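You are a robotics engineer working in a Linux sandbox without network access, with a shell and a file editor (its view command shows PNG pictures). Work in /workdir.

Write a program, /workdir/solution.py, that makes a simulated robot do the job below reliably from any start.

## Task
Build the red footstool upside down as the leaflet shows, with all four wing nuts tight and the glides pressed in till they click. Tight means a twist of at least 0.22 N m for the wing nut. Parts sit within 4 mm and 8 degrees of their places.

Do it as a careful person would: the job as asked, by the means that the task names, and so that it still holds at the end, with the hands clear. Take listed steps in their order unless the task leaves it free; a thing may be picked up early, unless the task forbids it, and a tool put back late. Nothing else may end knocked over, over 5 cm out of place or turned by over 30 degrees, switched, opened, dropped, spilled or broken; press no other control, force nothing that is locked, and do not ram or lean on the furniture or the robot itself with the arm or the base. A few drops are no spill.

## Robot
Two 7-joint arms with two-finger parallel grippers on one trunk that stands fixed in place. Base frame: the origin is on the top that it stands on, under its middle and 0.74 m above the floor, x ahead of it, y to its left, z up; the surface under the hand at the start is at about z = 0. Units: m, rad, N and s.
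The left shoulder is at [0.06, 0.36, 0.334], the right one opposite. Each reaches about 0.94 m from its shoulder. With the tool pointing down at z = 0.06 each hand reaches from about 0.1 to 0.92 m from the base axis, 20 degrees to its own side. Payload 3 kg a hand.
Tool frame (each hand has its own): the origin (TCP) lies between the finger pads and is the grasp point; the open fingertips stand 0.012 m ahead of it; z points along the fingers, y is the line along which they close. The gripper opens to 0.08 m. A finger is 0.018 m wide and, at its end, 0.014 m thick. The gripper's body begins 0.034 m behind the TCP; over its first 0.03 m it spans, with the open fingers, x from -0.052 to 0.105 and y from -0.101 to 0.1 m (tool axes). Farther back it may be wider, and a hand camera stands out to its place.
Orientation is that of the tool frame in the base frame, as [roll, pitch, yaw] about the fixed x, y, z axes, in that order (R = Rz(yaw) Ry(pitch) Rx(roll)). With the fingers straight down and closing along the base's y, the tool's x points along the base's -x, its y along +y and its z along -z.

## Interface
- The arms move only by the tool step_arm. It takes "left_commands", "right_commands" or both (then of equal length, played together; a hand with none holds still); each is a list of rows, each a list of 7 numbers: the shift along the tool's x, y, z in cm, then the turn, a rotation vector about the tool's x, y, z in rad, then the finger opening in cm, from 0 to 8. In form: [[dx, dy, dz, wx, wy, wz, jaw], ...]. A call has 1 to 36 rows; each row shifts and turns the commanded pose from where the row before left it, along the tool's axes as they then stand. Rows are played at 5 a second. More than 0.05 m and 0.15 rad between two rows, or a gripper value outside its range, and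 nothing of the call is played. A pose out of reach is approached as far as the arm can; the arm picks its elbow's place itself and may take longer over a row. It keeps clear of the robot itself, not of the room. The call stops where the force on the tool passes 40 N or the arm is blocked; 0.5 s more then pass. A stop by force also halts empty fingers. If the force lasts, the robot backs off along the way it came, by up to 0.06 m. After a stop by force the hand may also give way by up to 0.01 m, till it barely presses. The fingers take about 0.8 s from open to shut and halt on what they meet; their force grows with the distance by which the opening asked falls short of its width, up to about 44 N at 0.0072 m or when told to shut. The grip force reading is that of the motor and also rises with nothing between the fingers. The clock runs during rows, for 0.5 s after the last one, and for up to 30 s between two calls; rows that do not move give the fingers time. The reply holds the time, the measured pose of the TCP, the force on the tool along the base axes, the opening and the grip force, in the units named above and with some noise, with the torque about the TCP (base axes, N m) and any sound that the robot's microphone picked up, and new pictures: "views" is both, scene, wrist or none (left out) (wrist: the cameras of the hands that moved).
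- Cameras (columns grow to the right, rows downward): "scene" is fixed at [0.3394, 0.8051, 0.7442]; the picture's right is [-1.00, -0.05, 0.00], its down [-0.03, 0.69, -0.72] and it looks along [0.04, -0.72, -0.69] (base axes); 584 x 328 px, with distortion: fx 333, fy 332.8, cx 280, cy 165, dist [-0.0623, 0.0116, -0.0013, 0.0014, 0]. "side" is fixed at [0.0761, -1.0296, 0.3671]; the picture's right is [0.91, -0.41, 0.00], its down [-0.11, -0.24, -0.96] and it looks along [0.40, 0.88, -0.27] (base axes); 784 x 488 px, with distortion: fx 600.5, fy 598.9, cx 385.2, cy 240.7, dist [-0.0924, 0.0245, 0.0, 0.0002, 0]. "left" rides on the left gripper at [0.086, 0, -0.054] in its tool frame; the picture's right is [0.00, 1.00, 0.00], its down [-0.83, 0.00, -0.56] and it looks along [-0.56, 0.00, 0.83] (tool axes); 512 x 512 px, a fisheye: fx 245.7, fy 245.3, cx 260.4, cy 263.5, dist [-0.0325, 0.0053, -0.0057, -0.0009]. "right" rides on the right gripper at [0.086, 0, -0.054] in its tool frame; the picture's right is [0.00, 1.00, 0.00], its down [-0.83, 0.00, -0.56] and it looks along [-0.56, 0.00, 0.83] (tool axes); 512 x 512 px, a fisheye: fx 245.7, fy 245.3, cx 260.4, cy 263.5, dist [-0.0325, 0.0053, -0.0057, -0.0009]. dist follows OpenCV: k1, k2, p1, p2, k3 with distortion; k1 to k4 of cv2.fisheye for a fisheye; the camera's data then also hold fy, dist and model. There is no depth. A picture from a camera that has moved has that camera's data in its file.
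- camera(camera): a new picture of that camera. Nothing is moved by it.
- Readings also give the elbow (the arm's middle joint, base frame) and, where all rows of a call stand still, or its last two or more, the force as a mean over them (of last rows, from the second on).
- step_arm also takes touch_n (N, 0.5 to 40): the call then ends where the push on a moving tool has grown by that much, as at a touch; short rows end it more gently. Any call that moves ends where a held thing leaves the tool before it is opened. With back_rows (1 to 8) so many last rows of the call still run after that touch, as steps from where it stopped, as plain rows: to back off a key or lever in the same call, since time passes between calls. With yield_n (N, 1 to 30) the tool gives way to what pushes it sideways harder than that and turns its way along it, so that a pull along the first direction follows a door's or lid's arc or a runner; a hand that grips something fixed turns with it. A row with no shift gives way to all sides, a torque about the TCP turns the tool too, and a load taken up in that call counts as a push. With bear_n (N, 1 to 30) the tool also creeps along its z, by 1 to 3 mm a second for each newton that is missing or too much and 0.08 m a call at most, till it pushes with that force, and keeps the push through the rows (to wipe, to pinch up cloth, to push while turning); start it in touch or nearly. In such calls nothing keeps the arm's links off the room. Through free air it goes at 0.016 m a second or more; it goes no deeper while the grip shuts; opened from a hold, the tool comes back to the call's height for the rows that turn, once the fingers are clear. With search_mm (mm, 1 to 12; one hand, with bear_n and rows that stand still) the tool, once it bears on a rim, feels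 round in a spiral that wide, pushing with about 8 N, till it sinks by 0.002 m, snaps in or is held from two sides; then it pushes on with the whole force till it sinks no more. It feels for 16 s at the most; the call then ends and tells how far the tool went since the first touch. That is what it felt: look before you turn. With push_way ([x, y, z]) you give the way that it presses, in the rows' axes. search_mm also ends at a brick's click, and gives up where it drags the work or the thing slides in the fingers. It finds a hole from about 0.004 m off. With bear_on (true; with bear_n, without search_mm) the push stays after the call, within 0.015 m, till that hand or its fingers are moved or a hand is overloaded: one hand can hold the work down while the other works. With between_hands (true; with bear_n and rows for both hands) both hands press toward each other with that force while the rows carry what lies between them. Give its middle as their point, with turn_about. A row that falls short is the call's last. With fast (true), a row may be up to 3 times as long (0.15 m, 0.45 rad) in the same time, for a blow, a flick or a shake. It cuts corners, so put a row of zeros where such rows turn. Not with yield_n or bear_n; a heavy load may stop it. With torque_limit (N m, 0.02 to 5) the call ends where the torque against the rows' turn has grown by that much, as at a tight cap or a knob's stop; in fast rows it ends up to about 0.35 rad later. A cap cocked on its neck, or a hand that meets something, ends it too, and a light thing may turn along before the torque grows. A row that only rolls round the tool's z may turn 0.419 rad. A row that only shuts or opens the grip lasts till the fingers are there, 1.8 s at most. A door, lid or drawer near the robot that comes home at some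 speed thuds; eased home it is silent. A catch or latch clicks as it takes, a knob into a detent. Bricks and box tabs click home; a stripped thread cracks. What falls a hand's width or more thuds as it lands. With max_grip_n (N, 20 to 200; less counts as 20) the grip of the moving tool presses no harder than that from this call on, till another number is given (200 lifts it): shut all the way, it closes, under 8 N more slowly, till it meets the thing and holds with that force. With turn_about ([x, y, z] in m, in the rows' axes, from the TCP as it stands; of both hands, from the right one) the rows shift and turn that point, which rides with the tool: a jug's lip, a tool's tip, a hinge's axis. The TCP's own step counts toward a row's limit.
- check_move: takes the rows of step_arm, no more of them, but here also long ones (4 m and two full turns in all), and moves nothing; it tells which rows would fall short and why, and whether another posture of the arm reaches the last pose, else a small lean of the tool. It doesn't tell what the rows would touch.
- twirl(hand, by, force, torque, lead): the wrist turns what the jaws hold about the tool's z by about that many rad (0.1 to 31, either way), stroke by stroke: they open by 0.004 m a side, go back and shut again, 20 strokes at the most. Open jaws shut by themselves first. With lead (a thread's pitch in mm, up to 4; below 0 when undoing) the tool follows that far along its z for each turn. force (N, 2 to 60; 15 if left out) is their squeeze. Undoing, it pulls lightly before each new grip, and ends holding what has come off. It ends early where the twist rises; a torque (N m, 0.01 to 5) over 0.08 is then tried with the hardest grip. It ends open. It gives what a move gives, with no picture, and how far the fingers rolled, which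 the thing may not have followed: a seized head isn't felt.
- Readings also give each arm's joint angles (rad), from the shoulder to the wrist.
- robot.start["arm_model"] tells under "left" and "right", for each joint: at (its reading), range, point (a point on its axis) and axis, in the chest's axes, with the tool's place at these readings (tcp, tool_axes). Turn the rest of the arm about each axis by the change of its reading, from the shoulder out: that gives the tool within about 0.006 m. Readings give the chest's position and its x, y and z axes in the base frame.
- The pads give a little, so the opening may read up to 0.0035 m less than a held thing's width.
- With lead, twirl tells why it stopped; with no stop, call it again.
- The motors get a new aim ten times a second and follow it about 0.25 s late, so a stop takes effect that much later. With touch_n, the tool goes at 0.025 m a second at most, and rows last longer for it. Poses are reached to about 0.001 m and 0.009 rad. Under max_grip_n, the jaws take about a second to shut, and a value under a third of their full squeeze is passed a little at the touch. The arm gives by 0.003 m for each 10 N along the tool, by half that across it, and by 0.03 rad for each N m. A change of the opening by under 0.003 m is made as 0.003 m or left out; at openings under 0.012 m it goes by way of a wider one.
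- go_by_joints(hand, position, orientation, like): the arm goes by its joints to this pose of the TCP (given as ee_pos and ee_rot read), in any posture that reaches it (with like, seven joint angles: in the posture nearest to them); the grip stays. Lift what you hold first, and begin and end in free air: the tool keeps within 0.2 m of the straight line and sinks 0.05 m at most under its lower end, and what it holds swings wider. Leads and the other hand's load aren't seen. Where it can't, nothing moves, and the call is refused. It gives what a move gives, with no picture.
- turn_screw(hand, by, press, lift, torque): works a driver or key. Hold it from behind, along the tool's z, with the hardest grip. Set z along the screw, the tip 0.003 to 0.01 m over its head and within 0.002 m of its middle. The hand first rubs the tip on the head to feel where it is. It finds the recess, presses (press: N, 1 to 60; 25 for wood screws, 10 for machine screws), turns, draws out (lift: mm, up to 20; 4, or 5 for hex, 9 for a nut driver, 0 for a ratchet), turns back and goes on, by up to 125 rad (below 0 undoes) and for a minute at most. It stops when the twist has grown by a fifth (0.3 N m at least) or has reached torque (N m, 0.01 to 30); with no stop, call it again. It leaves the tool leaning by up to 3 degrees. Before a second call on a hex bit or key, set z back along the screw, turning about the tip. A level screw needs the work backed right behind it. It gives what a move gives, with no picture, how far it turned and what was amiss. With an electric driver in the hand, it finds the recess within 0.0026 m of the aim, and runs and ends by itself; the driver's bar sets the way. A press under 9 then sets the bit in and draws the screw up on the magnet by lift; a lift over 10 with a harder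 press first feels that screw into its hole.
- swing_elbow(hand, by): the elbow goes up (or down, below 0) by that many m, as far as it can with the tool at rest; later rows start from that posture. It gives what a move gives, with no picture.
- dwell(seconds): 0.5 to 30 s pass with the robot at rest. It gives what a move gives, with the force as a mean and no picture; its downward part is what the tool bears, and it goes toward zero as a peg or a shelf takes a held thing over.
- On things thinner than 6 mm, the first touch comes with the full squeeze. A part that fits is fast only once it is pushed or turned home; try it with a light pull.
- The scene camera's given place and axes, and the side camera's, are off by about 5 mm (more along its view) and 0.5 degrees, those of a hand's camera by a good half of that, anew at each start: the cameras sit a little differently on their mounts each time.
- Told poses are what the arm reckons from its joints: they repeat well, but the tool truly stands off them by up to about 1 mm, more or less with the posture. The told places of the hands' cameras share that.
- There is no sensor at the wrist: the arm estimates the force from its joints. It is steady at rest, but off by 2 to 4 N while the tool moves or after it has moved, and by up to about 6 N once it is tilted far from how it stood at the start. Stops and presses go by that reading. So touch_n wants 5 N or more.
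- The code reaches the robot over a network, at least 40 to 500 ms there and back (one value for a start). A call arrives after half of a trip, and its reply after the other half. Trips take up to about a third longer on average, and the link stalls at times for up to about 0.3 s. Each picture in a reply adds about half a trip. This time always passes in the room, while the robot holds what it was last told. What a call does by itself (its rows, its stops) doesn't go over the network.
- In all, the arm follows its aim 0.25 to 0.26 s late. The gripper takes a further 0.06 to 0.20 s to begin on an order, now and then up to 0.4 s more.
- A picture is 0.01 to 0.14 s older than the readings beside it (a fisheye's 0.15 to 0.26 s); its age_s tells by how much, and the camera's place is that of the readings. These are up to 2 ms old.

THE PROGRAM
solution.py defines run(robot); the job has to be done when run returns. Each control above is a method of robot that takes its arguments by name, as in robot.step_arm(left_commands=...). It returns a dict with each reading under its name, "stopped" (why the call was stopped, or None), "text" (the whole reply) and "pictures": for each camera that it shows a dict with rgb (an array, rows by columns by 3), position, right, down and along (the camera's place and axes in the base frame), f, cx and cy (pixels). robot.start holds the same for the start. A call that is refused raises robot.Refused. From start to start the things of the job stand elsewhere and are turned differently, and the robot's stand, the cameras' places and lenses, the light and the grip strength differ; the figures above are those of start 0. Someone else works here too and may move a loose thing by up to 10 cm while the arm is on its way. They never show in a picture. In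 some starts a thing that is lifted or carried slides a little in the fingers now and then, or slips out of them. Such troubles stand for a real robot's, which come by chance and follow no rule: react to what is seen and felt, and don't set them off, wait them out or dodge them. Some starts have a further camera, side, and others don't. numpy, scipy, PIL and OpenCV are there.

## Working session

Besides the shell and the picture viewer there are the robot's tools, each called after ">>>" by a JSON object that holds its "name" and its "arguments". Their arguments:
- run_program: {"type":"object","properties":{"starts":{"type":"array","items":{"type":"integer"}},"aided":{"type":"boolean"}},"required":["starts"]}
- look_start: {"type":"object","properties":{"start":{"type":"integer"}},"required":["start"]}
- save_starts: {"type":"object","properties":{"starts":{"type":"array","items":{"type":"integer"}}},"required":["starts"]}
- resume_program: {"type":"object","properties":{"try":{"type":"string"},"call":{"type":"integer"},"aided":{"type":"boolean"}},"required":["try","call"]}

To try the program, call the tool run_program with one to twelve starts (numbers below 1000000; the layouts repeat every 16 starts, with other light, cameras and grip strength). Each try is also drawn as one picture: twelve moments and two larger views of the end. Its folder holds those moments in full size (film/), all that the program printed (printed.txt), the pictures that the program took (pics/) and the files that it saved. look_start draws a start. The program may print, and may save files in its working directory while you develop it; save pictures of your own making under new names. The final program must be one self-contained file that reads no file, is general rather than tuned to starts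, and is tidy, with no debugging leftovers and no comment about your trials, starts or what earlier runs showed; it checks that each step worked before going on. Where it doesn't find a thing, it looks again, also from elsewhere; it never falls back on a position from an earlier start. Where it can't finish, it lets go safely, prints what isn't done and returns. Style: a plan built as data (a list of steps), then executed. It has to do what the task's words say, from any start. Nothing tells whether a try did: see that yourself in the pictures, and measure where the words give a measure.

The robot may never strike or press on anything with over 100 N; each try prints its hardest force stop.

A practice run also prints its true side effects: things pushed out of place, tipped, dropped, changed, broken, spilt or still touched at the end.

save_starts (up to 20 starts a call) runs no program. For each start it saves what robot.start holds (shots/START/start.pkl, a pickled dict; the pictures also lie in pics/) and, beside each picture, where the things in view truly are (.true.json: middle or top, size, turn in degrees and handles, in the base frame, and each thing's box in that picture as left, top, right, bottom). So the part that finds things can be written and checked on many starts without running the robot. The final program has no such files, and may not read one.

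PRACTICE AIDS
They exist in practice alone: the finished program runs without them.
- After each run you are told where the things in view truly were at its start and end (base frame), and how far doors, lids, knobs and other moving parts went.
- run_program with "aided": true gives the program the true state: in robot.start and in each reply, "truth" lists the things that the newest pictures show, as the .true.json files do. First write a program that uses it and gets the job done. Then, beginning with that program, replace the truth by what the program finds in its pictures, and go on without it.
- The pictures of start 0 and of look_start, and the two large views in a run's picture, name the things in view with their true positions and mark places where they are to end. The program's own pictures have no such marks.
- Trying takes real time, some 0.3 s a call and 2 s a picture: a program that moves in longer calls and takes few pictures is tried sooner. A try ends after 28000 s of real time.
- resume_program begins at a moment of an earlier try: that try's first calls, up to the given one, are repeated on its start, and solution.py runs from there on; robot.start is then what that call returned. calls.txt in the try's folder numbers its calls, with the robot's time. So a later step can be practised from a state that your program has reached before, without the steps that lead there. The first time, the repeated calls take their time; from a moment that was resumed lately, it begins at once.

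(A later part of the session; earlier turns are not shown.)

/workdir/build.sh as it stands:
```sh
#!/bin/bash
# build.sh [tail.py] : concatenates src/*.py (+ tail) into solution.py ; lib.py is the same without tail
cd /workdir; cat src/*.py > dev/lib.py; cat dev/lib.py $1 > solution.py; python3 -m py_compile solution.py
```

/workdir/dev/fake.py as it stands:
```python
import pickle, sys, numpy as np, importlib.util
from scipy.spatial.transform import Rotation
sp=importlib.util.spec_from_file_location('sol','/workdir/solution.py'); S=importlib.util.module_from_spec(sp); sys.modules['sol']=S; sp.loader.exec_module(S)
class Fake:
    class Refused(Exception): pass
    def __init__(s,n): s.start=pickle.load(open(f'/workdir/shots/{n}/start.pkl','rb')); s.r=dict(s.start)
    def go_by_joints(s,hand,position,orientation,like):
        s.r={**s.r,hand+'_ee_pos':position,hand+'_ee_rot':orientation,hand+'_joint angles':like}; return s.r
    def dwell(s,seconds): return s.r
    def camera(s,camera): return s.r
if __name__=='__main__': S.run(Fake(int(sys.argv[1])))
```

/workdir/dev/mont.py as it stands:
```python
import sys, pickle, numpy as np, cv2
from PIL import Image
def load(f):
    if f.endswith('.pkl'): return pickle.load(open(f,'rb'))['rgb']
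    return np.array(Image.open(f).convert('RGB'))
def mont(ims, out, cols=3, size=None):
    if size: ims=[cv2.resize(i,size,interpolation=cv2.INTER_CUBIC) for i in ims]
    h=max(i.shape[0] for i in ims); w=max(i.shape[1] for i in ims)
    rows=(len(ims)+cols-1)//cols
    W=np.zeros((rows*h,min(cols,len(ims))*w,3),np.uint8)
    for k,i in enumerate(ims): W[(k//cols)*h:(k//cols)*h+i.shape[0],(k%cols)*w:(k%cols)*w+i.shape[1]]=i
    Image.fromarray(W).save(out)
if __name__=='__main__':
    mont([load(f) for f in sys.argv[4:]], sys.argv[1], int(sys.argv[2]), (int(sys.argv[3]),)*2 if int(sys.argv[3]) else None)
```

>>> {"name": "run_program", "arguments": {"starts": [0,1,2,3,4,5,6,7,8,9,10,11]}}

```text
start 0: the program crashed; ended at 7 s after 4 calls; force stops 0; side effects: none; picture: runs/005_start0/film.png
truly, at the start (base frame, m): padded footstool top middle [0.372, -0.058, 0.069], turned -89.0 degrees; turned leg middle [0.142, 0.068, 0.089], turned 34.0 degrees; turned leg middle [0.08, 0.122, 0.02], turned 0.0 degrees; turned leg middle [0.564, 0.24, 0.089], turned -116.0 degrees; turned leg middle [0.538, -0.052, 0.089], turned -76.0 degrees; long rail middle [0.438, -0.369, 0.024], turned -69.0 degrees; long rail middle [0.441, -0.546, 0.024], turned 8.0 degrees; notched rail middle [0.343, -0.323, 0.024], turned -82.0 degrees; notched rail middle [0.581, -0.371, 0.024], turned -84.0 degrees; long cleat middle [0.247, -0.346, 0.006], turned 115.0 degrees; short cleat middle [0.176, -0.11, 0.006], turned 66.0 degrees; wing nut middle [0.245, 0.331, 0.01], turned -48.0 degrees; wing nut middle [0.539, 0.335, 0.01], turned 169.0 degrees; wing nut middle [0.203, 0.194, 0.01], turned -172.0 degrees; wing nut middle [0.15, 0.141, 0.01], turned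 -86.0 degrees; floor glide middle [0.209, 0.258, 0.011], turned -118.0 degrees
truly, at the end (base frame, m): padded footstool top middle [0.372, -0.058, 0.069], turned -89.0 degrees; turned leg middle [0.142, 0.068, 0.089], turned 34.0 degrees; turned leg middle [0.08, 0.122, 0.02], turned 0.0 degrees; turned leg middle [0.564, 0.24, 0.089], turned -116.0 degrees; turned leg middle [0.538, -0.052, 0.089], turned -76.0 degrees; long rail middle [0.438, -0.369, 0.024], turned -69.0 degrees; long rail middle [0.441, -0.546, 0.024], turned 8.0 degrees; notched rail middle [0.343, -0.323, 0.024], turned -82.0 degrees; notched rail middle [0.581, -0.371, 0.024], turned -84.0 degrees; long cleat middle [0.247, -0.346, 0.006], turned 115.0 degrees; short cleat middle [0.176, -0.11, 0.006], turned 66.0 degrees; wing nut middle [0.245, 0.331, 0.01], turned -48.0 degrees; wing nut middle [0.539, 0.335, 0.01], turned 169.0 degrees; wing nut middle [0.203, 0.194, 0.01], turned -172.0 degrees; wing nut middle [0.15, 0.141, 0.01], turned -86.0 degrees; floor glide middle [0.209, 0.258, 0.011], turned -118.0 degrees
Traceback (most recent call last):
  File "solution.py", line 493, in run
    r = robot.camera(camera=a.hand); a.take(r)
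                                     ~~~~~~^^^
  File "solution.py", line 463, in take
    s.q = np.array(r[s.hand + '_joint angles']); s.T = pose(r[s.hand + '_ee_pos']); s.T[:3, :3] = Rotation.from_euler('xyz', r[s.hand + '_ee_rot']).as_matrix()
                   ~^^^^^^^^^^^^^^^^^^^^^^^^^^
KeyError: 'left_joint angles'

start 1: the program crashed; ended at 7 s after 4 calls; force stops 0; side effects: none; picture: runs/005_start1/film.png
truly, at the start (base frame, m): padded footstool top middle [0.336, -0.069, 0.069], turned -86.0 degrees; turned leg middle [0.165, 0.142, 0.089], turned -153.0 degrees; turned leg middle [0.505, -0.143, 0.089], turned -34.0 degrees; turned leg middle [0.194, 0.373, 0.089], turned 68.0 degrees; turned leg middle [0.381, 0.087, 0.081], turned 0.0 degrees; long rail middle [0.439, -0.333, 0.024], turned -89.0 degrees; long rail middle [0.651, -0.301, 0.024], turned 176.0 degrees; notched rail middle [0.646, -0.392, 0.024], turned -145.0 degrees; notched rail middle [0.496, -0.489, 0.024], turned 107.0 degrees; long cleat middle [0.323, -0.37, 0.006], turned -71.0 degrees; short cleat middle [0.195, -0.311, 0.006], turned 52.0 degrees; wing nut middle [0.528, 0.045, 0.01], turned -96.0 degrees; wing nut middle [0.526, 0.322, 0.01], turned 165.0 degrees; wing nut middle [0.22, 0.201, 0.01], turned -165.0 degrees; floor glide middle [0.153, -0.002, 0.011], turned 40.0 degrees; floor glide middle [0.269, 0.363, 0.011], turned 35.0 degrees
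truly, at the end (base frame, m): padded footstool top middle [0.336, -0.069, 0.069], turned -86.0 degrees; turned leg middle [0.165, 0.142, 0.089], turned -153.0 degrees; turned leg middle [0.505, -0.143, 0.089], turned -34.0 degrees; turned leg middle [0.194, 0.373, 0.089], turned 68.0 degrees; turned leg middle [0.381, 0.087, 0.081], turned 0.0 degrees; long rail middle [0.439, -0.333, 0.024], turned -89.0 degrees; long rail middle [0.651, -0.301, 0.024], turned 176.0 degrees; notched rail middle [0.646, -0.392, 0.024], turned -145.0 degrees; notched rail middle [0.496, -0.489, 0.024], turned 107.0 degrees; long cleat middle [0.323, -0.37, 0.006], turned -71.0 degrees; short cleat middle [0.195, -0.311, 0.006], turned 52.0 degrees; wing nut middle [0.528, 0.045, 0.01], turned -96.0 degrees; wing nut middle [0.526, 0.322, 0.01], turned 165.0 degrees; wing nut middle [0.084, 0.148, 0.01], turned 104.0 degrees; wing nut middle [0.22, 0.201, 0.01], turned -165.0 degrees; floor glide middle [0.153, -0.002, 0.011], turned 40.0 degrees
Traceback (most recent call last):
  File "solution.py", line 493, in run
    r = robot.camera(camera=a.hand); a.take(r)
                                     ~~~~~~^^^
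  File "solution.py", line 463, in take
    s.q = np.array(r[s.hand + '_joint angles']); s.T = pose(r[s.hand + '_ee_pos']); s.T[:3, :3] = Rotation.from_euler('xyz', r[s.hand + '_ee_rot']).as_matrix()
                   ~^^^^^^^^^^^^^^^^^^^^^^^^^^
KeyError: 'left_joint angles'

start 2: the program crashed; ended at 8 s after 5 calls; force stops 0; side effects: none; picture: runs/005_start2/film.png
truly, at the start (base frame, m): padded footstool top middle [0.252, -0.081, 0.069], turned -176.0 degrees; turned leg middle [0.4, 0.429, 0.089], turned -172.0 degrees; turned leg middle [0.058, 0.099, 0.089], turned -122.0 degrees; turned leg middle [0.543, 0.327, 0.089], turned 93.0 degrees; turned leg middle [0.491, -0.087, 0.089], turned -178.0 degrees; long rail middle [0.452, -0.451, 0.024], turned -171.0 degrees; long rail middle [0.556, -0.367, 0.024], turned 177.0 degrees; notched rail middle [0.409, -0.282, 0.024], turned -108.0 degrees; notched rail middle [0.45, -0.554, 0.024], turned -47.0 degrees; long cleat middle [0.307, -0.42, 0.006], turned -86.0 degrees; short cleat middle [0.192, -0.406, 0.006], turned 103.0 degrees; wing nut middle [0.256, 0.356, 0.01], turned -52.0 degrees; wing nut middle [0.152, 0.217, 0.01], turned 108.0 degrees; wing nut middle [0.189, 0.143, 0.01], turned -111.0 degrees; wing nut middle [0.428, 0.082, 0.01], turned -75.0 degrees; floor glide middle [0.025, 0.222, 0.011], turned -65.0 degrees
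truly, at the end (base frame, m): padded footstool top middle [0.252, -0.081, 0.069], turned -176.0 degrees; turned leg middle [0.4, 0.429, 0.089], turned -172.0 degrees; turned leg middle [0.058, 0.099, 0.089], turned -122.0 degrees; turned leg middle [0.543, 0.327, 0.089], turned 93.0 degrees; turned leg middle [0.491, -0.087, 0.089], turned -178.0 degrees; long rail middle [0.452, -0.451, 0.024], turned -171.0 degrees; long rail middle [0.556, -0.367, 0.024], turned 177.0 degrees; notched rail middle [0.409, -0.282, 0.024], turned -108.0 degrees; notched rail middle [0.45, -0.554, 0.024], turned -47.0 degrees; long cleat middle [0.307, -0.42, 0.006], turned -86.0 degrees; short cleat middle [0.192, -0.406, 0.006], turned 103.0 degrees; wing nut middle [0.256, 0.356, 0.01], turned -52.0 degrees; wing nut middle [0.152, 0.217, 0.01], turned 108.0 degrees; wing nut middle [0.189, 0.143, 0.01], turned -111.0 degrees; wing nut middle [0.428, 0.082, 0.01], turned -75.0 degrees; floor glide middle [0.025, 0.222, 0.011], turned -65.0 degrees
Traceback (most recent call last):
  File "solution.py", line 493, in run
    r = robot.camera(camera=a.hand); a.take(r)
                                     ~~~~~~^^^
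  File "solution.py", line 463, in take
    s.q = np.array(r[s.hand + '_joint angles']); s.T = pose(r[s.hand + '_ee_pos']); s.T[:3, :3] = Rotation.from_euler('xyz', r[s.hand + '_ee_rot']).as_matrix()
                   ~^^^^^^^^^^^^^^^^^^^^^^^^^^
KeyError: 'left_joint angles'

start 3: the program crashed; ended at 6 s after 4 calls; force stops 0; side effects: none; picture: runs/005_start3/film.png
truly, at the start (base frame, m): padded footstool top middle [0.341, -0.062, 0.069], turned -90.0 degrees; turned leg middle [0.196, 0.444, 0.089], turned 127.0 degrees; turned leg middle [0.175, -0.012, 0.089], turned 87.0 degrees; turned leg middle [0.497, 0.015, 0.02], turned 91.0 degrees; turned leg middle [0.543, 0.233, 0.089], turned 6.0 degrees; long rail middle [0.338, -0.493, 0.024], turned 13.0 degrees; long rail middle [0.49, -0.376, 0.024], turned -111.0 degrees; notched rail middle [0.365, -0.59, 0.024], turned -163.0 degrees; notched rail middle [0.598, -0.337, 0.024], turned 69.0 degrees; long cleat middle [0.255, -0.431, 0.006], turned 1.0 degrees; short cleat middle [0.05, -0.215, 0.006], turned -14.0 degrees; wing nut middle [0.074, 0.229, 0.01], turned -5.0 degrees; wing nut middle [0.343, 0.375, 0.01], turned -156.0 degrees; wing nut middle [0.188, 0.107, 0.01], turned 121.0 degrees; wing nut middle [0.213, 0.228, 0.01], turned 130.0 degrees; floor glide middle [0.46, 0.325, 0.011], turned 18.0 degrees
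truly, at the end (base frame, m): padded footstool top middle [0.341, -0.062, 0.069], turned -90.0 degrees; turned leg middle [0.196, 0.444, 0.089], turned 127.0 degrees; turned leg middle [0.175, -0.012, 0.089], turned 87.0 degrees; turned leg middle [0.497, 0.015, 0.02], turned 91.0 degrees; turned leg middle [0.543, 0.233, 0.089], turned 6.0 degrees; long rail middle [0.338, -0.493, 0.024], turned 13.0 degrees; long rail middle [0.49, -0.376, 0.024], turned -111.0 degrees; notched rail middle [0.365, -0.59, 0.024], turned -163.0 degrees; notched rail middle [0.598, -0.337, 0.024], turned 69.0 degrees; long cleat middle [0.255, -0.431, 0.006], turned 1.0 degrees; short cleat middle [0.05, -0.215, 0.006], turned -14.0 degrees; wing nut middle [0.074, 0.229, 0.01], turned -5.0 degrees; wing nut middle [0.343, 0.375, 0.01], turned -156.0 degrees; wing nut middle [0.188, 0.107, 0.01], turned 121.0 degrees; wing nut middle [0.213, 0.228, 0.01], turned 130.0 degrees; floor glide middle [0.46, 0.325, 0.011], turned 18.0 degrees
Traceback (most recent call last):
  File "solution.py", line 493, in run
    r = robot.camera(camera=a.hand); a.take(r)
                                     ~~~~~~^^^
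  File "solution.py", line 463, in take
    s.q = np.array(r[s.hand + '_joint angles']); s.T = pose(r[s.hand + '_ee_pos']); s.T[:3, :3] = Rotation.from_euler('xyz', r[s.hand + '_ee_rot']).as_matrix()
                   ~^^^^^^^^^^^^^^^^^^^^^^^^^^
KeyError: 'left_joint angles'

start 4: the program crashed; ended at 6 s after 4 calls; force stops 0; side effects: none; picture: runs/005_start4/film.png
truly, at the start (base frame, m): padded footstool top middle [0.362, -0.204, 0.069], turned -92.0 degrees; turned leg middle [0.333, 0.258, 0.089], turned 92.0 degrees; turned leg middle [0.175, 0.204, 0.089], turned 180.0 degrees; turned leg middle [0.564, 0.017, 0.089], turned 76.0 degrees; turned leg middle [0.531, -0.09, 0.089], turned 156.0 degrees; long rail middle [0.455, -0.487, 0.024], turned -86.0 degrees; long rail middle [0.522, -0.473, 0.024], turned -96.0 degrees; notched rail middle [0.182, -0.24, 0.024], turned 108.0 degrees; notched rail middle [0.405, -0.596, 0.024], turned -100.0 degrees; long cleat middle [0.314, -0.512, 0.006], turned -90.0 degrees; short cleat middle [0.186, -0.509, 0.006], turned 44.0 degrees; wing nut middle [0.453, -0.03, 0.01], turned 3.0 degrees; wing nut middle [0.671, 0.047, 0.01], turned 122.0 degrees; wing nut middle [0.553, 0.166, 0.01], turned -14.0 degrees; wing nut middle [0.134, -0.032, 0.01], turned -83.0 degrees; floor glide middle [0.115, 0.03, 0.011], turned 49.0 degrees
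truly, at the end (base frame, m): padded footstool top middle [0.362, -0.204, 0.069], turned -92.0 degrees; turned leg middle [0.333, 0.258, 0.089], turned 92.0 degrees; turned leg middle [0.175, 0.204, 0.089], turned 180.0 degrees; turned leg middle [0.564, 0.017, 0.089], turned 76.0 degrees; turned leg middle [0.531, -0.09, 0.089], turned 156.0 degrees; long rail middle [0.455, -0.487, 0.024], turned -86.0 degrees; long rail middle [0.522, -0.473, 0.024], turned -96.0 degrees; notched rail middle [0.182, -0.24, 0.024], turned 108.0 degrees; notched rail middle [0.405, -0.596, 0.024], turned -100.0 degrees; long cleat middle [0.314, -0.512, 0.006], turned -90.0 degrees; short cleat middle [0.186, -0.509, 0.006], turned 44.0 degrees; wing nut middle [0.453, -0.03, 0.01], turned 3.0 degrees; wing nut middle [0.671, 0.047, 0.01], turned 122.0 degrees; wing nut middle [0.553, 0.166, 0.01], turned -14.0 degrees; wing nut middle [0.134, -0.032, 0.01], turned -83.0 degrees; floor glide middle [0.115, 0.03, 0.011], turned 49.0 degrees
Traceback (most recent call last):
  File "solution.py", line 493, in run
    r = robot.camera(camera=a.hand); a.take(r)
                                     ~~~~~~^^^
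  File "solution.py", line 463, in take
    s.q = np.array(r[s.hand + '_joint angles']); s.T = pose(r[s.hand + '_ee_pos']); s.T[:3, :3] = Rotation.from_euler('xyz', r[s.hand + '_ee_rot']).as_matrix()
                   ~^^^^^^^^^^^^^^^^^^^^^^^^^^
KeyError: 'left_joint angles'

start 5: the program crashed; ended at 6 s after 4 calls; force stops 0; side effects: none; picture: runs/005_start5/film.png
truly, at the start (base frame, m): padded footstool top middle [0.358, -0.02, 0.069], turned -90.0 degrees; turned leg middle [0.245, 0.23, 0.027], turned 147.0 degrees; turned leg middle [0.558, 0.239, 0.089], turned -169.0 degrees; turned leg middle [0.55, 0.356, 0.089], turned 90.0 degrees; turned leg middle [0.425, 0.416, 0.089], turned 99.0 degrees; long rail middle [0.471, -0.303, 0.024], turned 136.0 degrees; long rail middle [0.532, -0.113, 0.024], turned -97.0 degrees; notched rail middle [0.319, -0.313, 0.024], turned -58.0 degrees; notched rail middle [0.667, -0.319, 0.024], turned -135.0 degrees; long cleat middle [0.374, -0.475, 0.006], turned 16.0 degrees; short cleat middle [0.151, -0.218, 0.006], turned -58.0 degrees; wing nut middle [0.205, -0.092, 0.01], turned 83.0 degrees; wing nut middle [0.144, 0.104, 0.01], turned -56.0 degrees; wing nut middle [0.202, 0.129, 0.01], turned 66.0 degrees; wing nut middle [0.291, 0.448, 0.01], turned 157.0 degrees; floor glide middle [0.214, 0.349, 0.011], turned 103.0 degrees
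truly, at the end (base frame, m): padded footstool top middle [0.358, -0.02, 0.069], turned -90.0 degrees; turned leg middle [0.245, 0.23, 0.027], turned 147.0 degrees; turned leg middle [0.558, 0.239, 0.089], turned -169.0 degrees; turned leg middle [0.55, 0.356, 0.089], turned 90.0 degrees; turned leg middle [0.425, 0.416, 0.089], turned 99.0 degrees; long rail middle [0.471, -0.303, 0.024], turned 136.0 degrees; long rail middle [0.532, -0.113, 0.024], turned -97.0 degrees; notched rail middle [0.319, -0.313, 0.024], turned -58.0 degrees; notched rail middle [0.667, -0.319, 0.024], turned -135.0 degrees; long cleat middle [0.374, -0.475, 0.006], turned 16.0 degrees; short cleat middle [0.151, -0.218, 0.006], turned -58.0 degrees; wing nut middle [0.205, -0.092, 0.01], turned 83.0 degrees; wing nut middle [0.144, 0.104, 0.01], turned -56.0 degrees; wing nut middle [0.202, 0.129, 0.01], turned 66.0 degrees; wing nut middle [0.291, 0.448, 0.01], turned 157.0 degrees; floor glide middle [0.214, 0.349, 0.011], turned 103.0 degrees
Traceback (most recent call last):
  File "solution.py", line 493, in run
    r = robot.camera(camera=a.hand); a.take(r)
                                     ~~~~~~^^^
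  File "solution.py", line 463, in take
    s.q = np.array(r[s.hand + '_joint angles']); s.T = pose(r[s.hand + '_ee_pos']); s.T[:3, :3] = Rotation.from_euler('xyz', r[s.hand + '_ee_rot']).as_matrix()
                   ~^^^^^^^^^^^^^^^^^^^^^^^^^^
KeyError: 'left_joint angles'

start 6: the program crashed; ended at 6 s after 4 calls; force stops 0; side effects: none; picture: runs/005_start6/film.png
truly, at the start (base frame, m): padded footstool top middle [0.377, 0.046, 0.069], turned -159.0 degrees; turned leg middle [0.571, 0.281, 0.089], turned 108.0 degrees; turned leg middle [0.356, 0.52, 0.02], turned -175.0 degrees; turned leg middle [0.657, 0.368, 0.089], turned 19.0 degrees; turned leg middle [0.449, 0.502, 0.089], turned -158.0 degrees; long rail middle [0.43, -0.281, 0.024], turned -85.0 degrees; long rail middle [0.515, -0.245, 0.024], turned 105.0 degrees; notched rail middle [0.304, -0.235, 0.024], turned 165.0 degrees; notched rail middle [0.355, -0.367, 0.024], turned -77.0 degrees; long cleat middle [0.14, -0.199, 0.006], turned -104.0 degrees; short cleat middle [0.221, -0.393, 0.006], turned -99.0 degrees; wing nut middle [0.214, 0.428, 0.01], turned -163.0 degrees; wing nut middle [0.138, 0.019, 0.01], turned 25.0 degrees; wing nut middle [0.542, 0.368, 0.01], turned -45.0 degrees; wing nut middle [0.158, 0.295, 0.01], turned 91.0 degrees; floor glide middle [0.211, 0.371, 0.011], turned 114.0 degrees
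truly, at the end (base frame, m): padded footstool top middle [0.377, 0.046, 0.069], turned -159.0 degrees; turned leg middle [0.571, 0.281, 0.089], turned 108.0 degrees; turned leg middle [0.356, 0.52, 0.02], turned -175.0 degrees; turned leg middle [0.657, 0.368, 0.089], turned 19.0 degrees; turned leg middle [0.449, 0.502, 0.089], turned -158.0 degrees; long rail middle [0.43, -0.281, 0.024], turned -85.0 degrees; long rail middle [0.515, -0.245, 0.024], turned 105.0 degrees; notched rail middle [0.304, -0.235, 0.024], turned 165.0 degrees; notched rail middle [0.355, -0.367, 0.024], turned -77.0 degrees; long cleat middle [0.14, -0.199, 0.006], turned -104.0 degrees; short cleat middle [0.221, -0.393, 0.006], turned -99.0 degrees; wing nut middle [0.214, 0.428, 0.01], turned -163.0 degrees; wing nut middle [0.138, 0.019, 0.01], turned 25.0 degrees; wing nut middle [0.542, 0.368, 0.01], turned -45.0 degrees; wing nut middle [0.158, 0.295, 0.01], turned 91.0 degrees; floor glide middle [0.211, 0.371, 0.011], turned 114.0 degrees
Traceback (most recent call last):
  File "solution.py", line 493, in run
    r = robot.camera(camera=a.hand); a.take(r)
                                     ~~~~~~^^^
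  File "solution.py", line 463, in take
    s.q = np.array(r[s.hand + '_joint angles']); s.T = pose(r[s.hand + '_ee_pos']); s.T[:3, :3] = Rotation.from_euler('xyz', r[s.hand + '_ee_rot']).as_matrix()
                   ~^^^^^^^^^^^^^^^^^^^^^^^^^^
KeyError: 'left_joint angles'

start 7: the program crashed; ended at 8 s after 5 calls; force stops 0; side effects: none; picture: runs/005_start7/film.png
truly, at the start (base frame, m): padded footstool top middle [0.358, 0.08, 0.069], turned -90.0 degrees; turned leg middle [0.196, 0.119, 0.089], turned -177.0 degrees; turned leg middle [0.389, 0.321, 0.096], turned 90.0 degrees; turned leg middle [0.554, 0.464, 0.089], turned -160.0 degrees; turned leg middle [0.525, 0.195, 0.089], turned 32.0 degrees; long rail middle [0.517, 0.004, 0.024], turned -86.0 degrees; long rail middle [0.497, -0.212, 0.024], turned 76.0 degrees; notched rail middle [0.146, -0.076, 0.024], turned -84.0 degrees; notched rail middle [0.495, -0.364, 0.024], turned -16.0 degrees; long cleat middle [0.368, -0.221, 0.006], turned -108.0 degrees; short cleat middle [0.225, -0.256, 0.006], turned 73.0 degrees; wing nut middle [0.345, 0.565, 0.01], turned 104.0 degrees; wing nut middle [0.379, 0.512, 0.01], turned -132.0 degrees; wing nut middle [0.148, 0.539, 0.01], turned 174.0 degrees; wing nut middle [0.25, 0.369, 0.01], turned 120.0 degrees; floor glide middle [0.461, 0.255, 0.011], turned 58.0 degrees
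truly, at the end (base frame, m): padded footstool top middle [0.358, 0.08, 0.069], turned -90.0 degrees; turned leg middle [0.196, 0.119, 0.089], turned -177.0 degrees; turned leg middle [0.389, 0.321, 0.096], turned 90.0 degrees; turned leg middle [0.554, 0.464, 0.089], turned -160.0 degrees; turned leg middle [0.525, 0.195, 0.089], turned 32.0 degrees; long rail middle [0.517, 0.004, 0.024], turned -86.0 degrees; long rail middle [0.497, -0.212, 0.024], turned 76.0 degrees; notched rail middle [0.146, -0.076, 0.024], turned -84.0 degrees; notched rail middle [0.495, -0.364, 0.024], turned -16.0 degrees; long cleat middle [0.368, -0.221, 0.006], turned -108.0 degrees; short cleat middle [0.225, -0.256, 0.006], turned 73.0 degrees; wing nut middle [0.345, 0.565, 0.01], turned 104.0 degrees; wing nut middle [0.379, 0.512, 0.01], turned -132.0 degrees; wing nut middle [0.148, 0.539, 0.01], turned 174.0 degrees; wing nut middle [0.25, 0.369, 0.01], turned 120.0 degrees; floor glide middle [0.461, 0.255, 0.011], turned 58.0 degrees
Traceback (most recent call last):
  File "solution.py", line 493, in run
    r = robot.camera(camera=a.hand); a.take(r)
                                     ~~~~~~^^^
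  File "solution.py", line 463, in take
    s.q = np.array(r[s.hand + '_joint angles']); s.T = pose(r[s.hand + '_ee_pos']); s.T[:3, :3] = Rotation.from_euler('xyz', r[s.hand + '_ee_rot']).as_matrix()
                   ~^^^^^^^^^^^^^^^^^^^^^^^^^^
KeyError: 'left_joint angles'

start 8: the program crashed; ended at 7 s after 4 calls; force stops 0; side effects: none; picture: runs/005_start8/film.png
truly, at the start (base frame, m): padded footstool top middle [0.339, 0.038, 0.069], turned -92.0 degrees; turned leg middle [0.389, 0.318, 0.096], turned 91.0 degrees; turned leg middle [0.396, 0.501, 0.089], turned 103.0 degrees; turned leg middle [0.547, 0.437, 0.089], turned 151.0 degrees; turned leg middle [0.545, 0.363, 0.089], turned 102.0 degrees; long rail middle [0.409, -0.26, 0.024], turned -79.0 degrees; long rail middle [0.549, 0.002, 0.024], turned -93.0 degrees; notched rail middle [0.481, -0.273, 0.024], turned 87.0 degrees; notched rail middle [0.419, -0.483, 0.024], turned -134.0 degrees; long cleat middle [0.293, -0.27, 0.006], turned 98.0 degrees; short cleat middle [0.142, -0.161, 0.006], turned -8.0 degrees; wing nut middle [0.225, 0.404, 0.01], turned -92.0 degrees; wing nut middle [0.22, 0.229, 0.01], turned -37.0 degrees; wing nut middle [0.326, 0.53, 0.01], turned -144.0 degrees; wing nut middle [0.191, 0.349, 0.01], turned 54.0 degrees; floor glide middle [0.105, 0.235, 0.011], turned -102.0 degrees
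truly, at the end (base frame, m): padded footstool top middle [0.339, 0.038, 0.069], turned -92.0 degrees; turned leg middle [0.389, 0.318, 0.096], turned 91.0 degrees; turned leg middle [0.396, 0.501, 0.089], turned 103.0 degrees; turned leg middle [0.547, 0.437, 0.089], turned 151.0 degrees; turned leg middle [0.545, 0.363, 0.089], turned 102.0 degrees; long rail middle [0.409, -0.26, 0.024], turned -79.0 degrees; long rail middle [0.549, 0.002, 0.024], turned -93.0 degrees; notched rail middle [0.481, -0.273, 0.024], turned 87.0 degrees; notched rail middle [0.419, -0.483, 0.024], turned -134.0 degrees; long cleat middle [0.293, -0.27, 0.006], turned 98.0 degrees; short cleat middle [0.142, -0.161, 0.006], turned -8.0 degrees; wing nut middle [0.225, 0.404, 0.01], turned -92.0 degrees; wing nut middle [0.22, 0.229, 0.01], turned -37.0 degrees; wing nut middle [0.326, 0.53, 0.01], turned -144.0 degrees; wing nut middle [0.191, 0.349, 0.01], turned 54.0 degrees; floor glide middle [0.105, 0.235, 0.011], turned -102.0 degrees
Traceback (most recent call last):
  File "solution.py", line 493, in run
    r = robot.camera(camera=a.hand); a.take(r)
                                     ~~~~~~^^^
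  File "solution.py", line 463, in take
    s.q = np.array(r[s.hand + '_joint angles']); s.T = pose(r[s.hand + '_ee_pos']); s.T[:3, :3] = Rotation.from_euler('xyz', r[s.hand + '_ee_rot']).as_matrix()
                   ~^^^^^^^^^^^^^^^^^^^^^^^^^^
KeyError: 'left_joint angles'

start 9: the program crashed; ended at 9 s after 5 calls; force stops 0; side effects: none; picture: runs/005_start9/film.png
truly, at the start (base frame, m): padded footstool top middle [0.381, -0.161, 0.069], turned -87.0 degrees; turned leg middle [0.389, 0.149, 0.096], turned 90.0 degrees; turned leg middle [0.198, -0.119, 0.089], turned 173.0 degrees; turned leg middle [0.555, -0.153, 0.089], turned 100.0 degrees; turned leg middle [0.159, 0.119, 0.089], turned -147.0 degrees; long rail middle [0.247, -0.54, 0.024], turned -11.0 degrees; long rail middle [0.482, -0.433, 0.024], turned -106.0 degrees; notched rail middle [0.372, -0.437, 0.024], turned -102.0 degrees; notched rail middle [0.452, -0.645, 0.024], turned 141.0 degrees; long cleat middle [0.214, -0.441, 0.006], turned -1.0 degrees; short cleat middle [0.12, -0.181, 0.006], turned 79.0 degrees; wing nut middle [0.148, -0.057, 0.01], turned -31.0 degrees; wing nut middle [0.224, -0.017, 0.01], turned -159.0 degrees; wing nut middle [0.45, 0.257, 0.01], turned -57.0 degrees; wing nut middle [0.186, 0.21, 0.01], turned -39.0 degrees; floor glide middle [0.106, 0.21, 0.011], turned -166.0 degrees
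truly, at the end (base frame, m): padded footstool top middle [0.381, -0.161, 0.069], turned -87.0 degrees; turned leg middle [0.389, 0.149, 0.096], turned 90.0 degrees; turned leg middle [0.198, -0.119, 0.089], turned 173.0 degrees; turned leg middle [0.555, -0.153, 0.089], turned 100.0 degrees; turned leg middle [0.159, 0.119, 0.089], turned -147.0 degrees; long rail middle [0.247, -0.54, 0.024], turned -11.0 degrees; long rail middle [0.482, -0.433, 0.024], turned -106.0 degrees; notched rail middle [0.372, -0.437, 0.024], turned -102.0 degrees; notched rail middle [0.452, -0.645, 0.024], turned 141.0 degrees; long cleat middle [0.214, -0.441, 0.006], turned -1.0 degrees; short cleat middle [0.12, -0.181, 0.006], turned 79.0 degrees; wing nut middle [0.148, -0.057, 0.01], turned -31.0 degrees; wing nut middle [0.224, -0.017, 0.01], turned -159.0 degrees; wing nut middle [0.45, 0.257, 0.01], turned -57.0 degrees; wing nut middle [0.186, 0.21, 0.01], turned -39.0 degrees; floor glide middle [0.106, 0.21, 0.011], turned -166.0 degrees
Traceback (most recent call last):
  File "solution.py", line 493, in run
    r = robot.camera(camera=a.hand); a.take(r)
                                     ~~~~~~^^^
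  File "solution.py", line 463, in take
    s.q = np.array(r[s.hand + '_joint angles']); s.T = pose(r[s.hand + '_ee_pos']); s.T[:3, :3] = Rotation.from_euler('xyz', r[s.hand + '_ee_rot']).as_matrix()
                   ~^^^^^^^^^^^^^^^^^^^^^^^^^^
KeyError: 'left_joint angles'

start 10: the program crashed; ended at 9 s after 5 calls; force stops 0; side effects: none; picture: runs/005_start10/film.png
truly, at the start (base frame, m): padded footstool top middle [0.347, -0.175, 0.069], turned -94.0 degrees; turned leg middle [0.537, -0.066, 0.089], turned 84.0 degrees; turned leg middle [0.516, -0.183, 0.089], turned -24.0 degrees; turned leg middle [0.672, 0.13, 0.089], turned 162.0 degrees; turned leg middle [0.16, -0.024, 0.089], turned -2.0 degrees; long rail middle [0.428, -0.5, 0.024], turned -93.0 degrees; long rail middle [0.528, -0.513, 0.024], turned -102.0 degrees; notched rail middle [0.365, -0.434, 0.024], turned -91.0 degrees; notched rail middle [0.245, -0.41, 0.024], turned -101.0 degrees; long cleat middle [0.29, -0.601, 0.006], turned 106.0 degrees; short cleat middle [0.19, -0.291, 0.006], turned 95.0 degrees; wing nut middle [0.443, 0.286, 0.01], turned 83.0 degrees; wing nut middle [0.228, 0.036, 0.01], turned -175.0 degrees; wing nut middle [0.162, 0.049, 0.01], turned 67.0 degrees; floor glide middle [0.055, 0.067, 0.011], turned -90.0 degrees; floor glide middle [0.418, 0.336, 0.011], turned -73.0 degrees
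truly, at the end (base frame, m): padded footstool top middle [0.347, -0.175, 0.069], turned -94.0 degrees; turned leg middle [0.537, -0.066, 0.089], turned 84.0 degrees; turned leg middle [0.516, -0.183, 0.089], turned -24.0 degrees; turned leg middle [0.672, 0.13, 0.089], turned 162.0 degrees; turned leg middle [0.16, -0.024, 0.089], turned -2.0 degrees; long rail middle [0.428, -0.5, 0.024], turned -93.0 degrees; long rail middle [0.528, -0.513, 0.024], turned -102.0 degrees; notched rail middle [0.365, -0.434, 0.024], turned -91.0 degrees; notched rail middle [0.245, -0.41, 0.024], turned -101.0 degrees; long cleat middle [0.29, -0.601, 0.006], turned 106.0 degrees; short cleat middle [0.19, -0.291, 0.006], turned 95.0 degrees; wing nut middle [0.104, -0.222, 0.01], turned -83.0 degrees; wing nut middle [0.443, 0.286, 0.01], turned 83.0 degrees; wing nut middle [0.228, 0.036, 0.01], turned -175.0 degrees; wing nut middle [0.162, 0.049, 0.01], turned 67.0 degrees; floor glide middle [0.055, 0.067, 0.011], turned -90.0 degrees
Traceback (most recent call last):
  File "solution.py", line 493, in run
    r = robot.camera(camera=a.hand); a.take(r)
                                     ~~~~~~^^^
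  File "solution.py", line 463, in take
    s.q = np.array(r[s.hand + '_joint angles']); s.T = pose(r[s.hand + '_ee_pos']); s.T[:3, :3] = Rotation.from_euler('xyz', r[s.hand + '_ee_rot']).as_matrix()
                   ~^^^^^^^^^^^^^^^^^^^^^^^^^^
KeyError: 'left_joint angles'

start 11: the program crashed; ended at 7 s after 4 calls; force stops 0; side effects: none; picture: runs/005_start11/film.png
truly, at the start (base frame, m): padded footstool top middle [0.364, 0.016, 0.069], turned -90.0 degrees; turned leg middle [0.088, 0.201, 0.089], turned -160.0 degrees; turned leg middle [0.522, 0.178, 0.089], turned -85.0 degrees; turned leg middle [0.209, 0.08, 0.089], turned -92.0 degrees; turned leg middle [0.409, 0.447, 0.089], turned 115.0 degrees; long rail middle [0.397, -0.263, 0.024], turned -110.0 degrees; long rail middle [0.565, -0.281, 0.024], turned 164.0 degrees; notched rail middle [0.097, -0.155, 0.024], turned 102.0 degrees; notched rail middle [0.406, -0.418, 0.024], turned 4.0 degrees; long cleat middle [0.311, -0.298, 0.006], turned -88.0 degrees; short cleat middle [0.191, -0.163, 0.006], turned -109.0 degrees; wing nut middle [0.443, 0.195, 0.01], turned -9.0 degrees; wing nut middle [0.226, -0.013, 0.01], turned -76.0 degrees; wing nut middle [0.179, 0.296, 0.01], turned 34.0 degrees; wing nut middle [0.227, 0.38, 0.01], turned 167.0 degrees; floor glide middle [0.289, 0.463, 0.011], turned 146.0 degrees
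truly, at the end (base frame, m): padded footstool top middle [0.364, 0.016, 0.069], turned -90.0 degrees; turned leg middle [0.088, 0.201, 0.089], turned -160.0 degrees; turned leg middle [0.522, 0.178, 0.089], turned -85.0 degrees; turned leg middle [0.209, 0.08, 0.089], turned -92.0 degrees; turned leg middle [0.409, 0.447, 0.089], turned 115.0 degrees; long rail middle [0.397, -0.263, 0.024], turned -110.0 degrees; long rail middle [0.565, -0.281, 0.024], turned 164.0 degrees; notched rail middle [0.097, -0.155, 0.024], turned 102.0 degrees; notched rail middle [0.406, -0.418, 0.024], turned 4.0 degrees; long cleat middle [0.311, -0.298, 0.006], turned -88.0 degrees; short cleat middle [0.191, -0.163, 0.006], turned -109.0 degrees; wing nut middle [0.443, 0.195, 0.01], turned -9.0 degrees; wing nut middle [0.226, -0.013, 0.01], turned -76.0 degrees; wing nut middle [0.179, 0.296, 0.01], turned 34.0 degrees; wing nut middle [0.227, 0.38, 0.01], turned 167.0 degrees; floor glide middle [0.289, 0.463, 0.011], turned 146.0 degrees
Traceback (most recent call last):
  File "solution.py", line 493, in run
    r = robot.camera(camera=a.hand); a.take(r)
                                     ~~~~~~^^^
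  File "solution.py", line 463, in take
    s.q = np.array(r[s.hand + '_joint angles']); s.T = pose(r[s.hand + '_ee_pos']); s.T[:3, :3] = Rotation.from_euler('xyz', r[s.hand + '_ee_rot']).as_matrix()
                   ~^^^^^^^^^^^^^^^^^^^^^^^^^^
KeyError: 'left_joint angles'
```

```bash
cd /workdir; cut -c1-150 runs/005_start0/log.txt | head -24
```

```text
path 1 0.008936835000000032
3.0 None 1.22 [ 0.035  0.    -0.028 -0.002 -0.009  0.002  0.008] [0.001  0.0019]
path 1 0.006302497000000018
5.0 None 0.49 [ 0.048  0.    -0.05  -0.002  0.002  0.    -0.002] [0.0004 0.0015]
  dwell [0.0003 0.0015] [-0.319  0.063  0.257  1.874 -0.037  1.555 -0.056]
```

```bash
cd /workdir; rm -rf runs/005*; sed -i 's/r = robot.camera(camera=a.hand); a.take(r)/r = robot.camera(camera=a.hand)/' dev/t_survey.py; ./build.sh dev/t_survey.py
```

```text
(no output)
```

>>> {"name": "run_program", "arguments": {"starts": [1]}}

```text
start 1: the program ran to its end; ended at 56 s after 33 calls; force stops 0; side effects: none; picture: runs/006_start1/film.png
truly, at the start (base frame, m): padded footstool top middle [0.336, -0.069, 0.069], turned -86.0 degrees; turned leg middle [0.165, 0.142, 0.089], turned -153.0 degrees; turned leg middle [0.505, -0.143, 0.089], turned -34.0 degrees; turned leg middle [0.194, 0.373, 0.089], turned 68.0 degrees; turned leg middle [0.381, 0.087, 0.081], turned 0.0 degrees; long rail middle [0.439, -0.333, 0.024], turned -89.0 degrees; long rail middle [0.651, -0.301, 0.024], turned 176.0 degrees; notched rail middle [0.646, -0.392, 0.024], turned -145.0 degrees; notched rail middle [0.496, -0.489, 0.024], turned 107.0 degrees; long cleat middle [0.323, -0.37, 0.006], turned -71.0 degrees; short cleat middle [0.195, -0.311, 0.006], turned 52.0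 degrees; wing nut middle [0.528, 0.045, 0.01], turned -96.0 degrees; wing nut middle [0.526, 0.322, 0.01], turned 165.0 degrees; wing nut middle [0.22, 0.201, 0.01], turned -165.0 degrees; floor glide middle [0.153, -0.002, 0.011], turned 40.0 degrees; floor glide middle [0.269, 0.363, 0.011], turned 35.0 degrees
truly, at the end (base frame, m): padded footstool top middle [0.336, -0.069, 0.069], turned -86.0 degrees; turned leg middle [0.165, 0.142, 0.089], turned -153.0 degrees; turned leg middle [0.505, -0.143, 0.089], turned -34.0 degrees; turned leg middle [0.194, 0.373, 0.089], turned 68.0 degrees; turned leg middle [0.381, 0.087, 0.081], turned 0.0 degrees; long rail middle [0.439, -0.333, 0.024], turned -89.0 degrees; long rail middle [0.651, -0.301, 0.024], turned 176.0 degrees; notched rail middle [0.646, -0.392, 0.024], turned -145.0 degrees; notched rail middle [0.496, -0.489, 0.024], turned 107.0 degrees; long cleat middle [0.323, -0.37, 0.006], turned -71.0 degrees; short cleat middle [0.195, -0.311, 0.006], turned 52.0 degrees; wing nut middle [0.528, 0.045, 0.01], turned -96.0 degrees; wing nut middle [0.526, 0.322, 0.01], turned 165.0 degrees; wing nut middle [0.084, 0.148, 0.01], turned 104.0 degrees; wing nut middle [0.22, 0.201, 0.01], turned -165.0 degrees; floor glide middle [0.153, -0.002, 0.011], turned 40.0 degrees
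```

```bash
cd /workdir; grep -v path runs/006_start1/log.txt | cut -c1-110 | head -14; python3 dev/mont.py pics/a.png 5 320 $(ls runs/006_start1/pics/*.png | grep -v 000_)
```

```text
3.0 None 1.21 [ 0.035 -0.002 -0.026  0.002 -0.009 -0.003  0.003] [0.0003 0.0043]
5.0 None 0.66 [ 0.027 -0.004 -0.03   0.004  0.004 -0.007 -0.004] [0.0005 0.0036]
  dwell [0.0002 0.0036] [-0.342  0.061  0.279  1.878 -0.037  1.55  -0.054]
9.4 None 0.81 [-0.066 -0.001  0.067 -0.001 -0.    -0.001 -0.   ] [0.0006 0.0054]
  dwell [0.0001 0.0046] [ 0.398 -0.089  0.276  2.119 -0.213  1.379 -0.656]
13.5 None 0.68 [ 0.011 -0.004 -0.01   0.005 -0.001 -0.006  0.002] [0.0007 0.0048]
  dwell [0.0004 0.0045] [ 1.087 -0.251  0.08   2.241 -0.113  1.726 -0.223]
19.2 None 2.01 [-0.002  0.001  0.    -0.001 -0.     0.     0.002] [0.0007 0.0045]
  dwell [0.0007 0.0019] [ 0.459 -0.33   0.045  2.421  0.213  1.005  1.789]
24.5 None 1.5 [ 0.057 -0.001 -0.054 -0.001 -0.005 -0.     0.009] [0.0006 0.0036]
  dwell [0.0004 0.0054] [-0.59  -0.105 -0.141  2.086  0.162  1.726  0.302]
28.7 None 0.8 [ 0.044 -0.002 -0.035  0.002 -0.009 -0.001  0.008] [0.0004 0.0029]
31.5 None 0.59 [-0.116  0.005  0.115 -0.002 -0.006  0.     0.008] [0.0013 0.0058]
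  dwell [0.0013 0.0048] [-0.487  0.068  0.426  1.874 -0.045  1.555 -0.044]
```

View /workdir/pics/a.png

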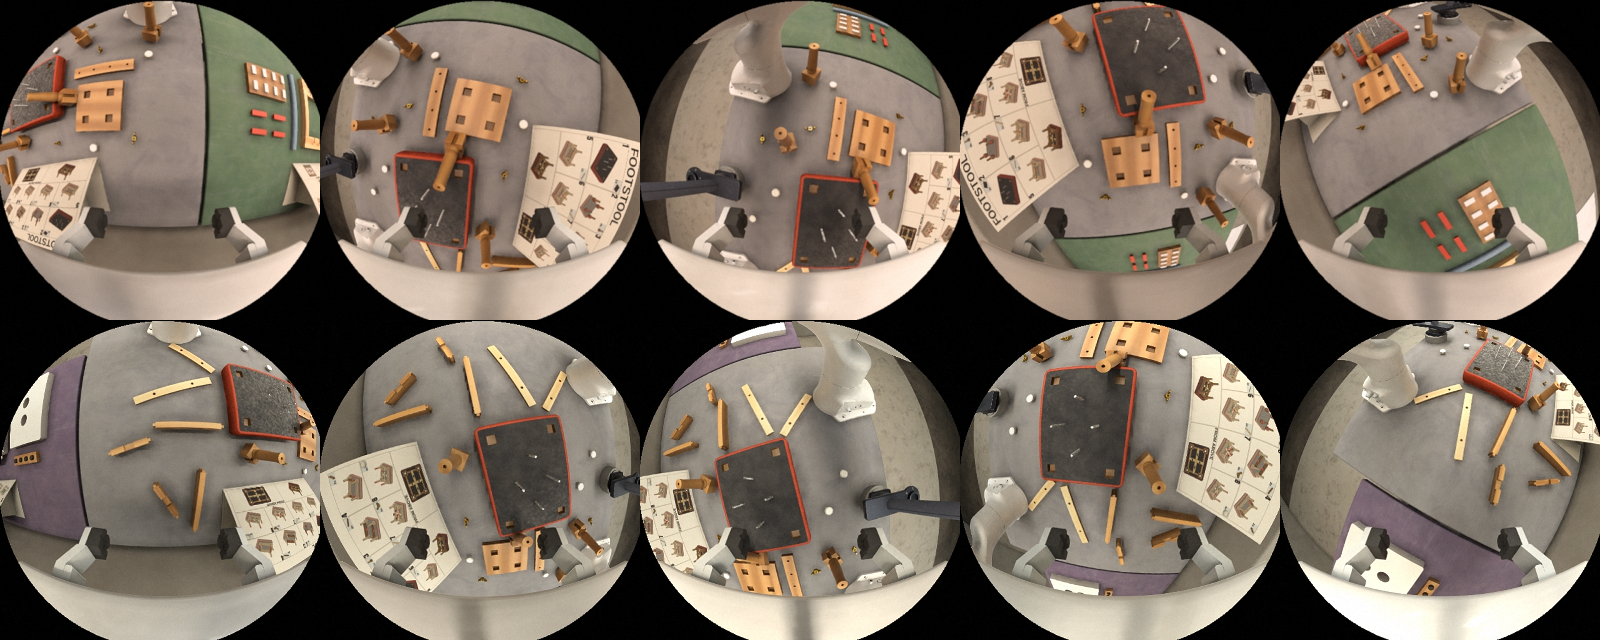

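```bash
cd /workdir; sed -i 's/SURVEY = .*/SURVEY = [((0.60, 0.36, 0.36), 30, 25), ((0.45, 0.10, 0.34), -80, 20), ((0.22, 0.05, 0.36), -80, 34), ((0.44, 0.12, 0.34), 80, 10), ((0.35, 0.54, 0.34), 80, 30)]/' dev/t_survey.py; ./build.sh dev/t_survey.py; cd /tmp; python3 /workdir/dev/fake.py 5 && grep -c "path [0-9]" log.txt
```

```text
13
```

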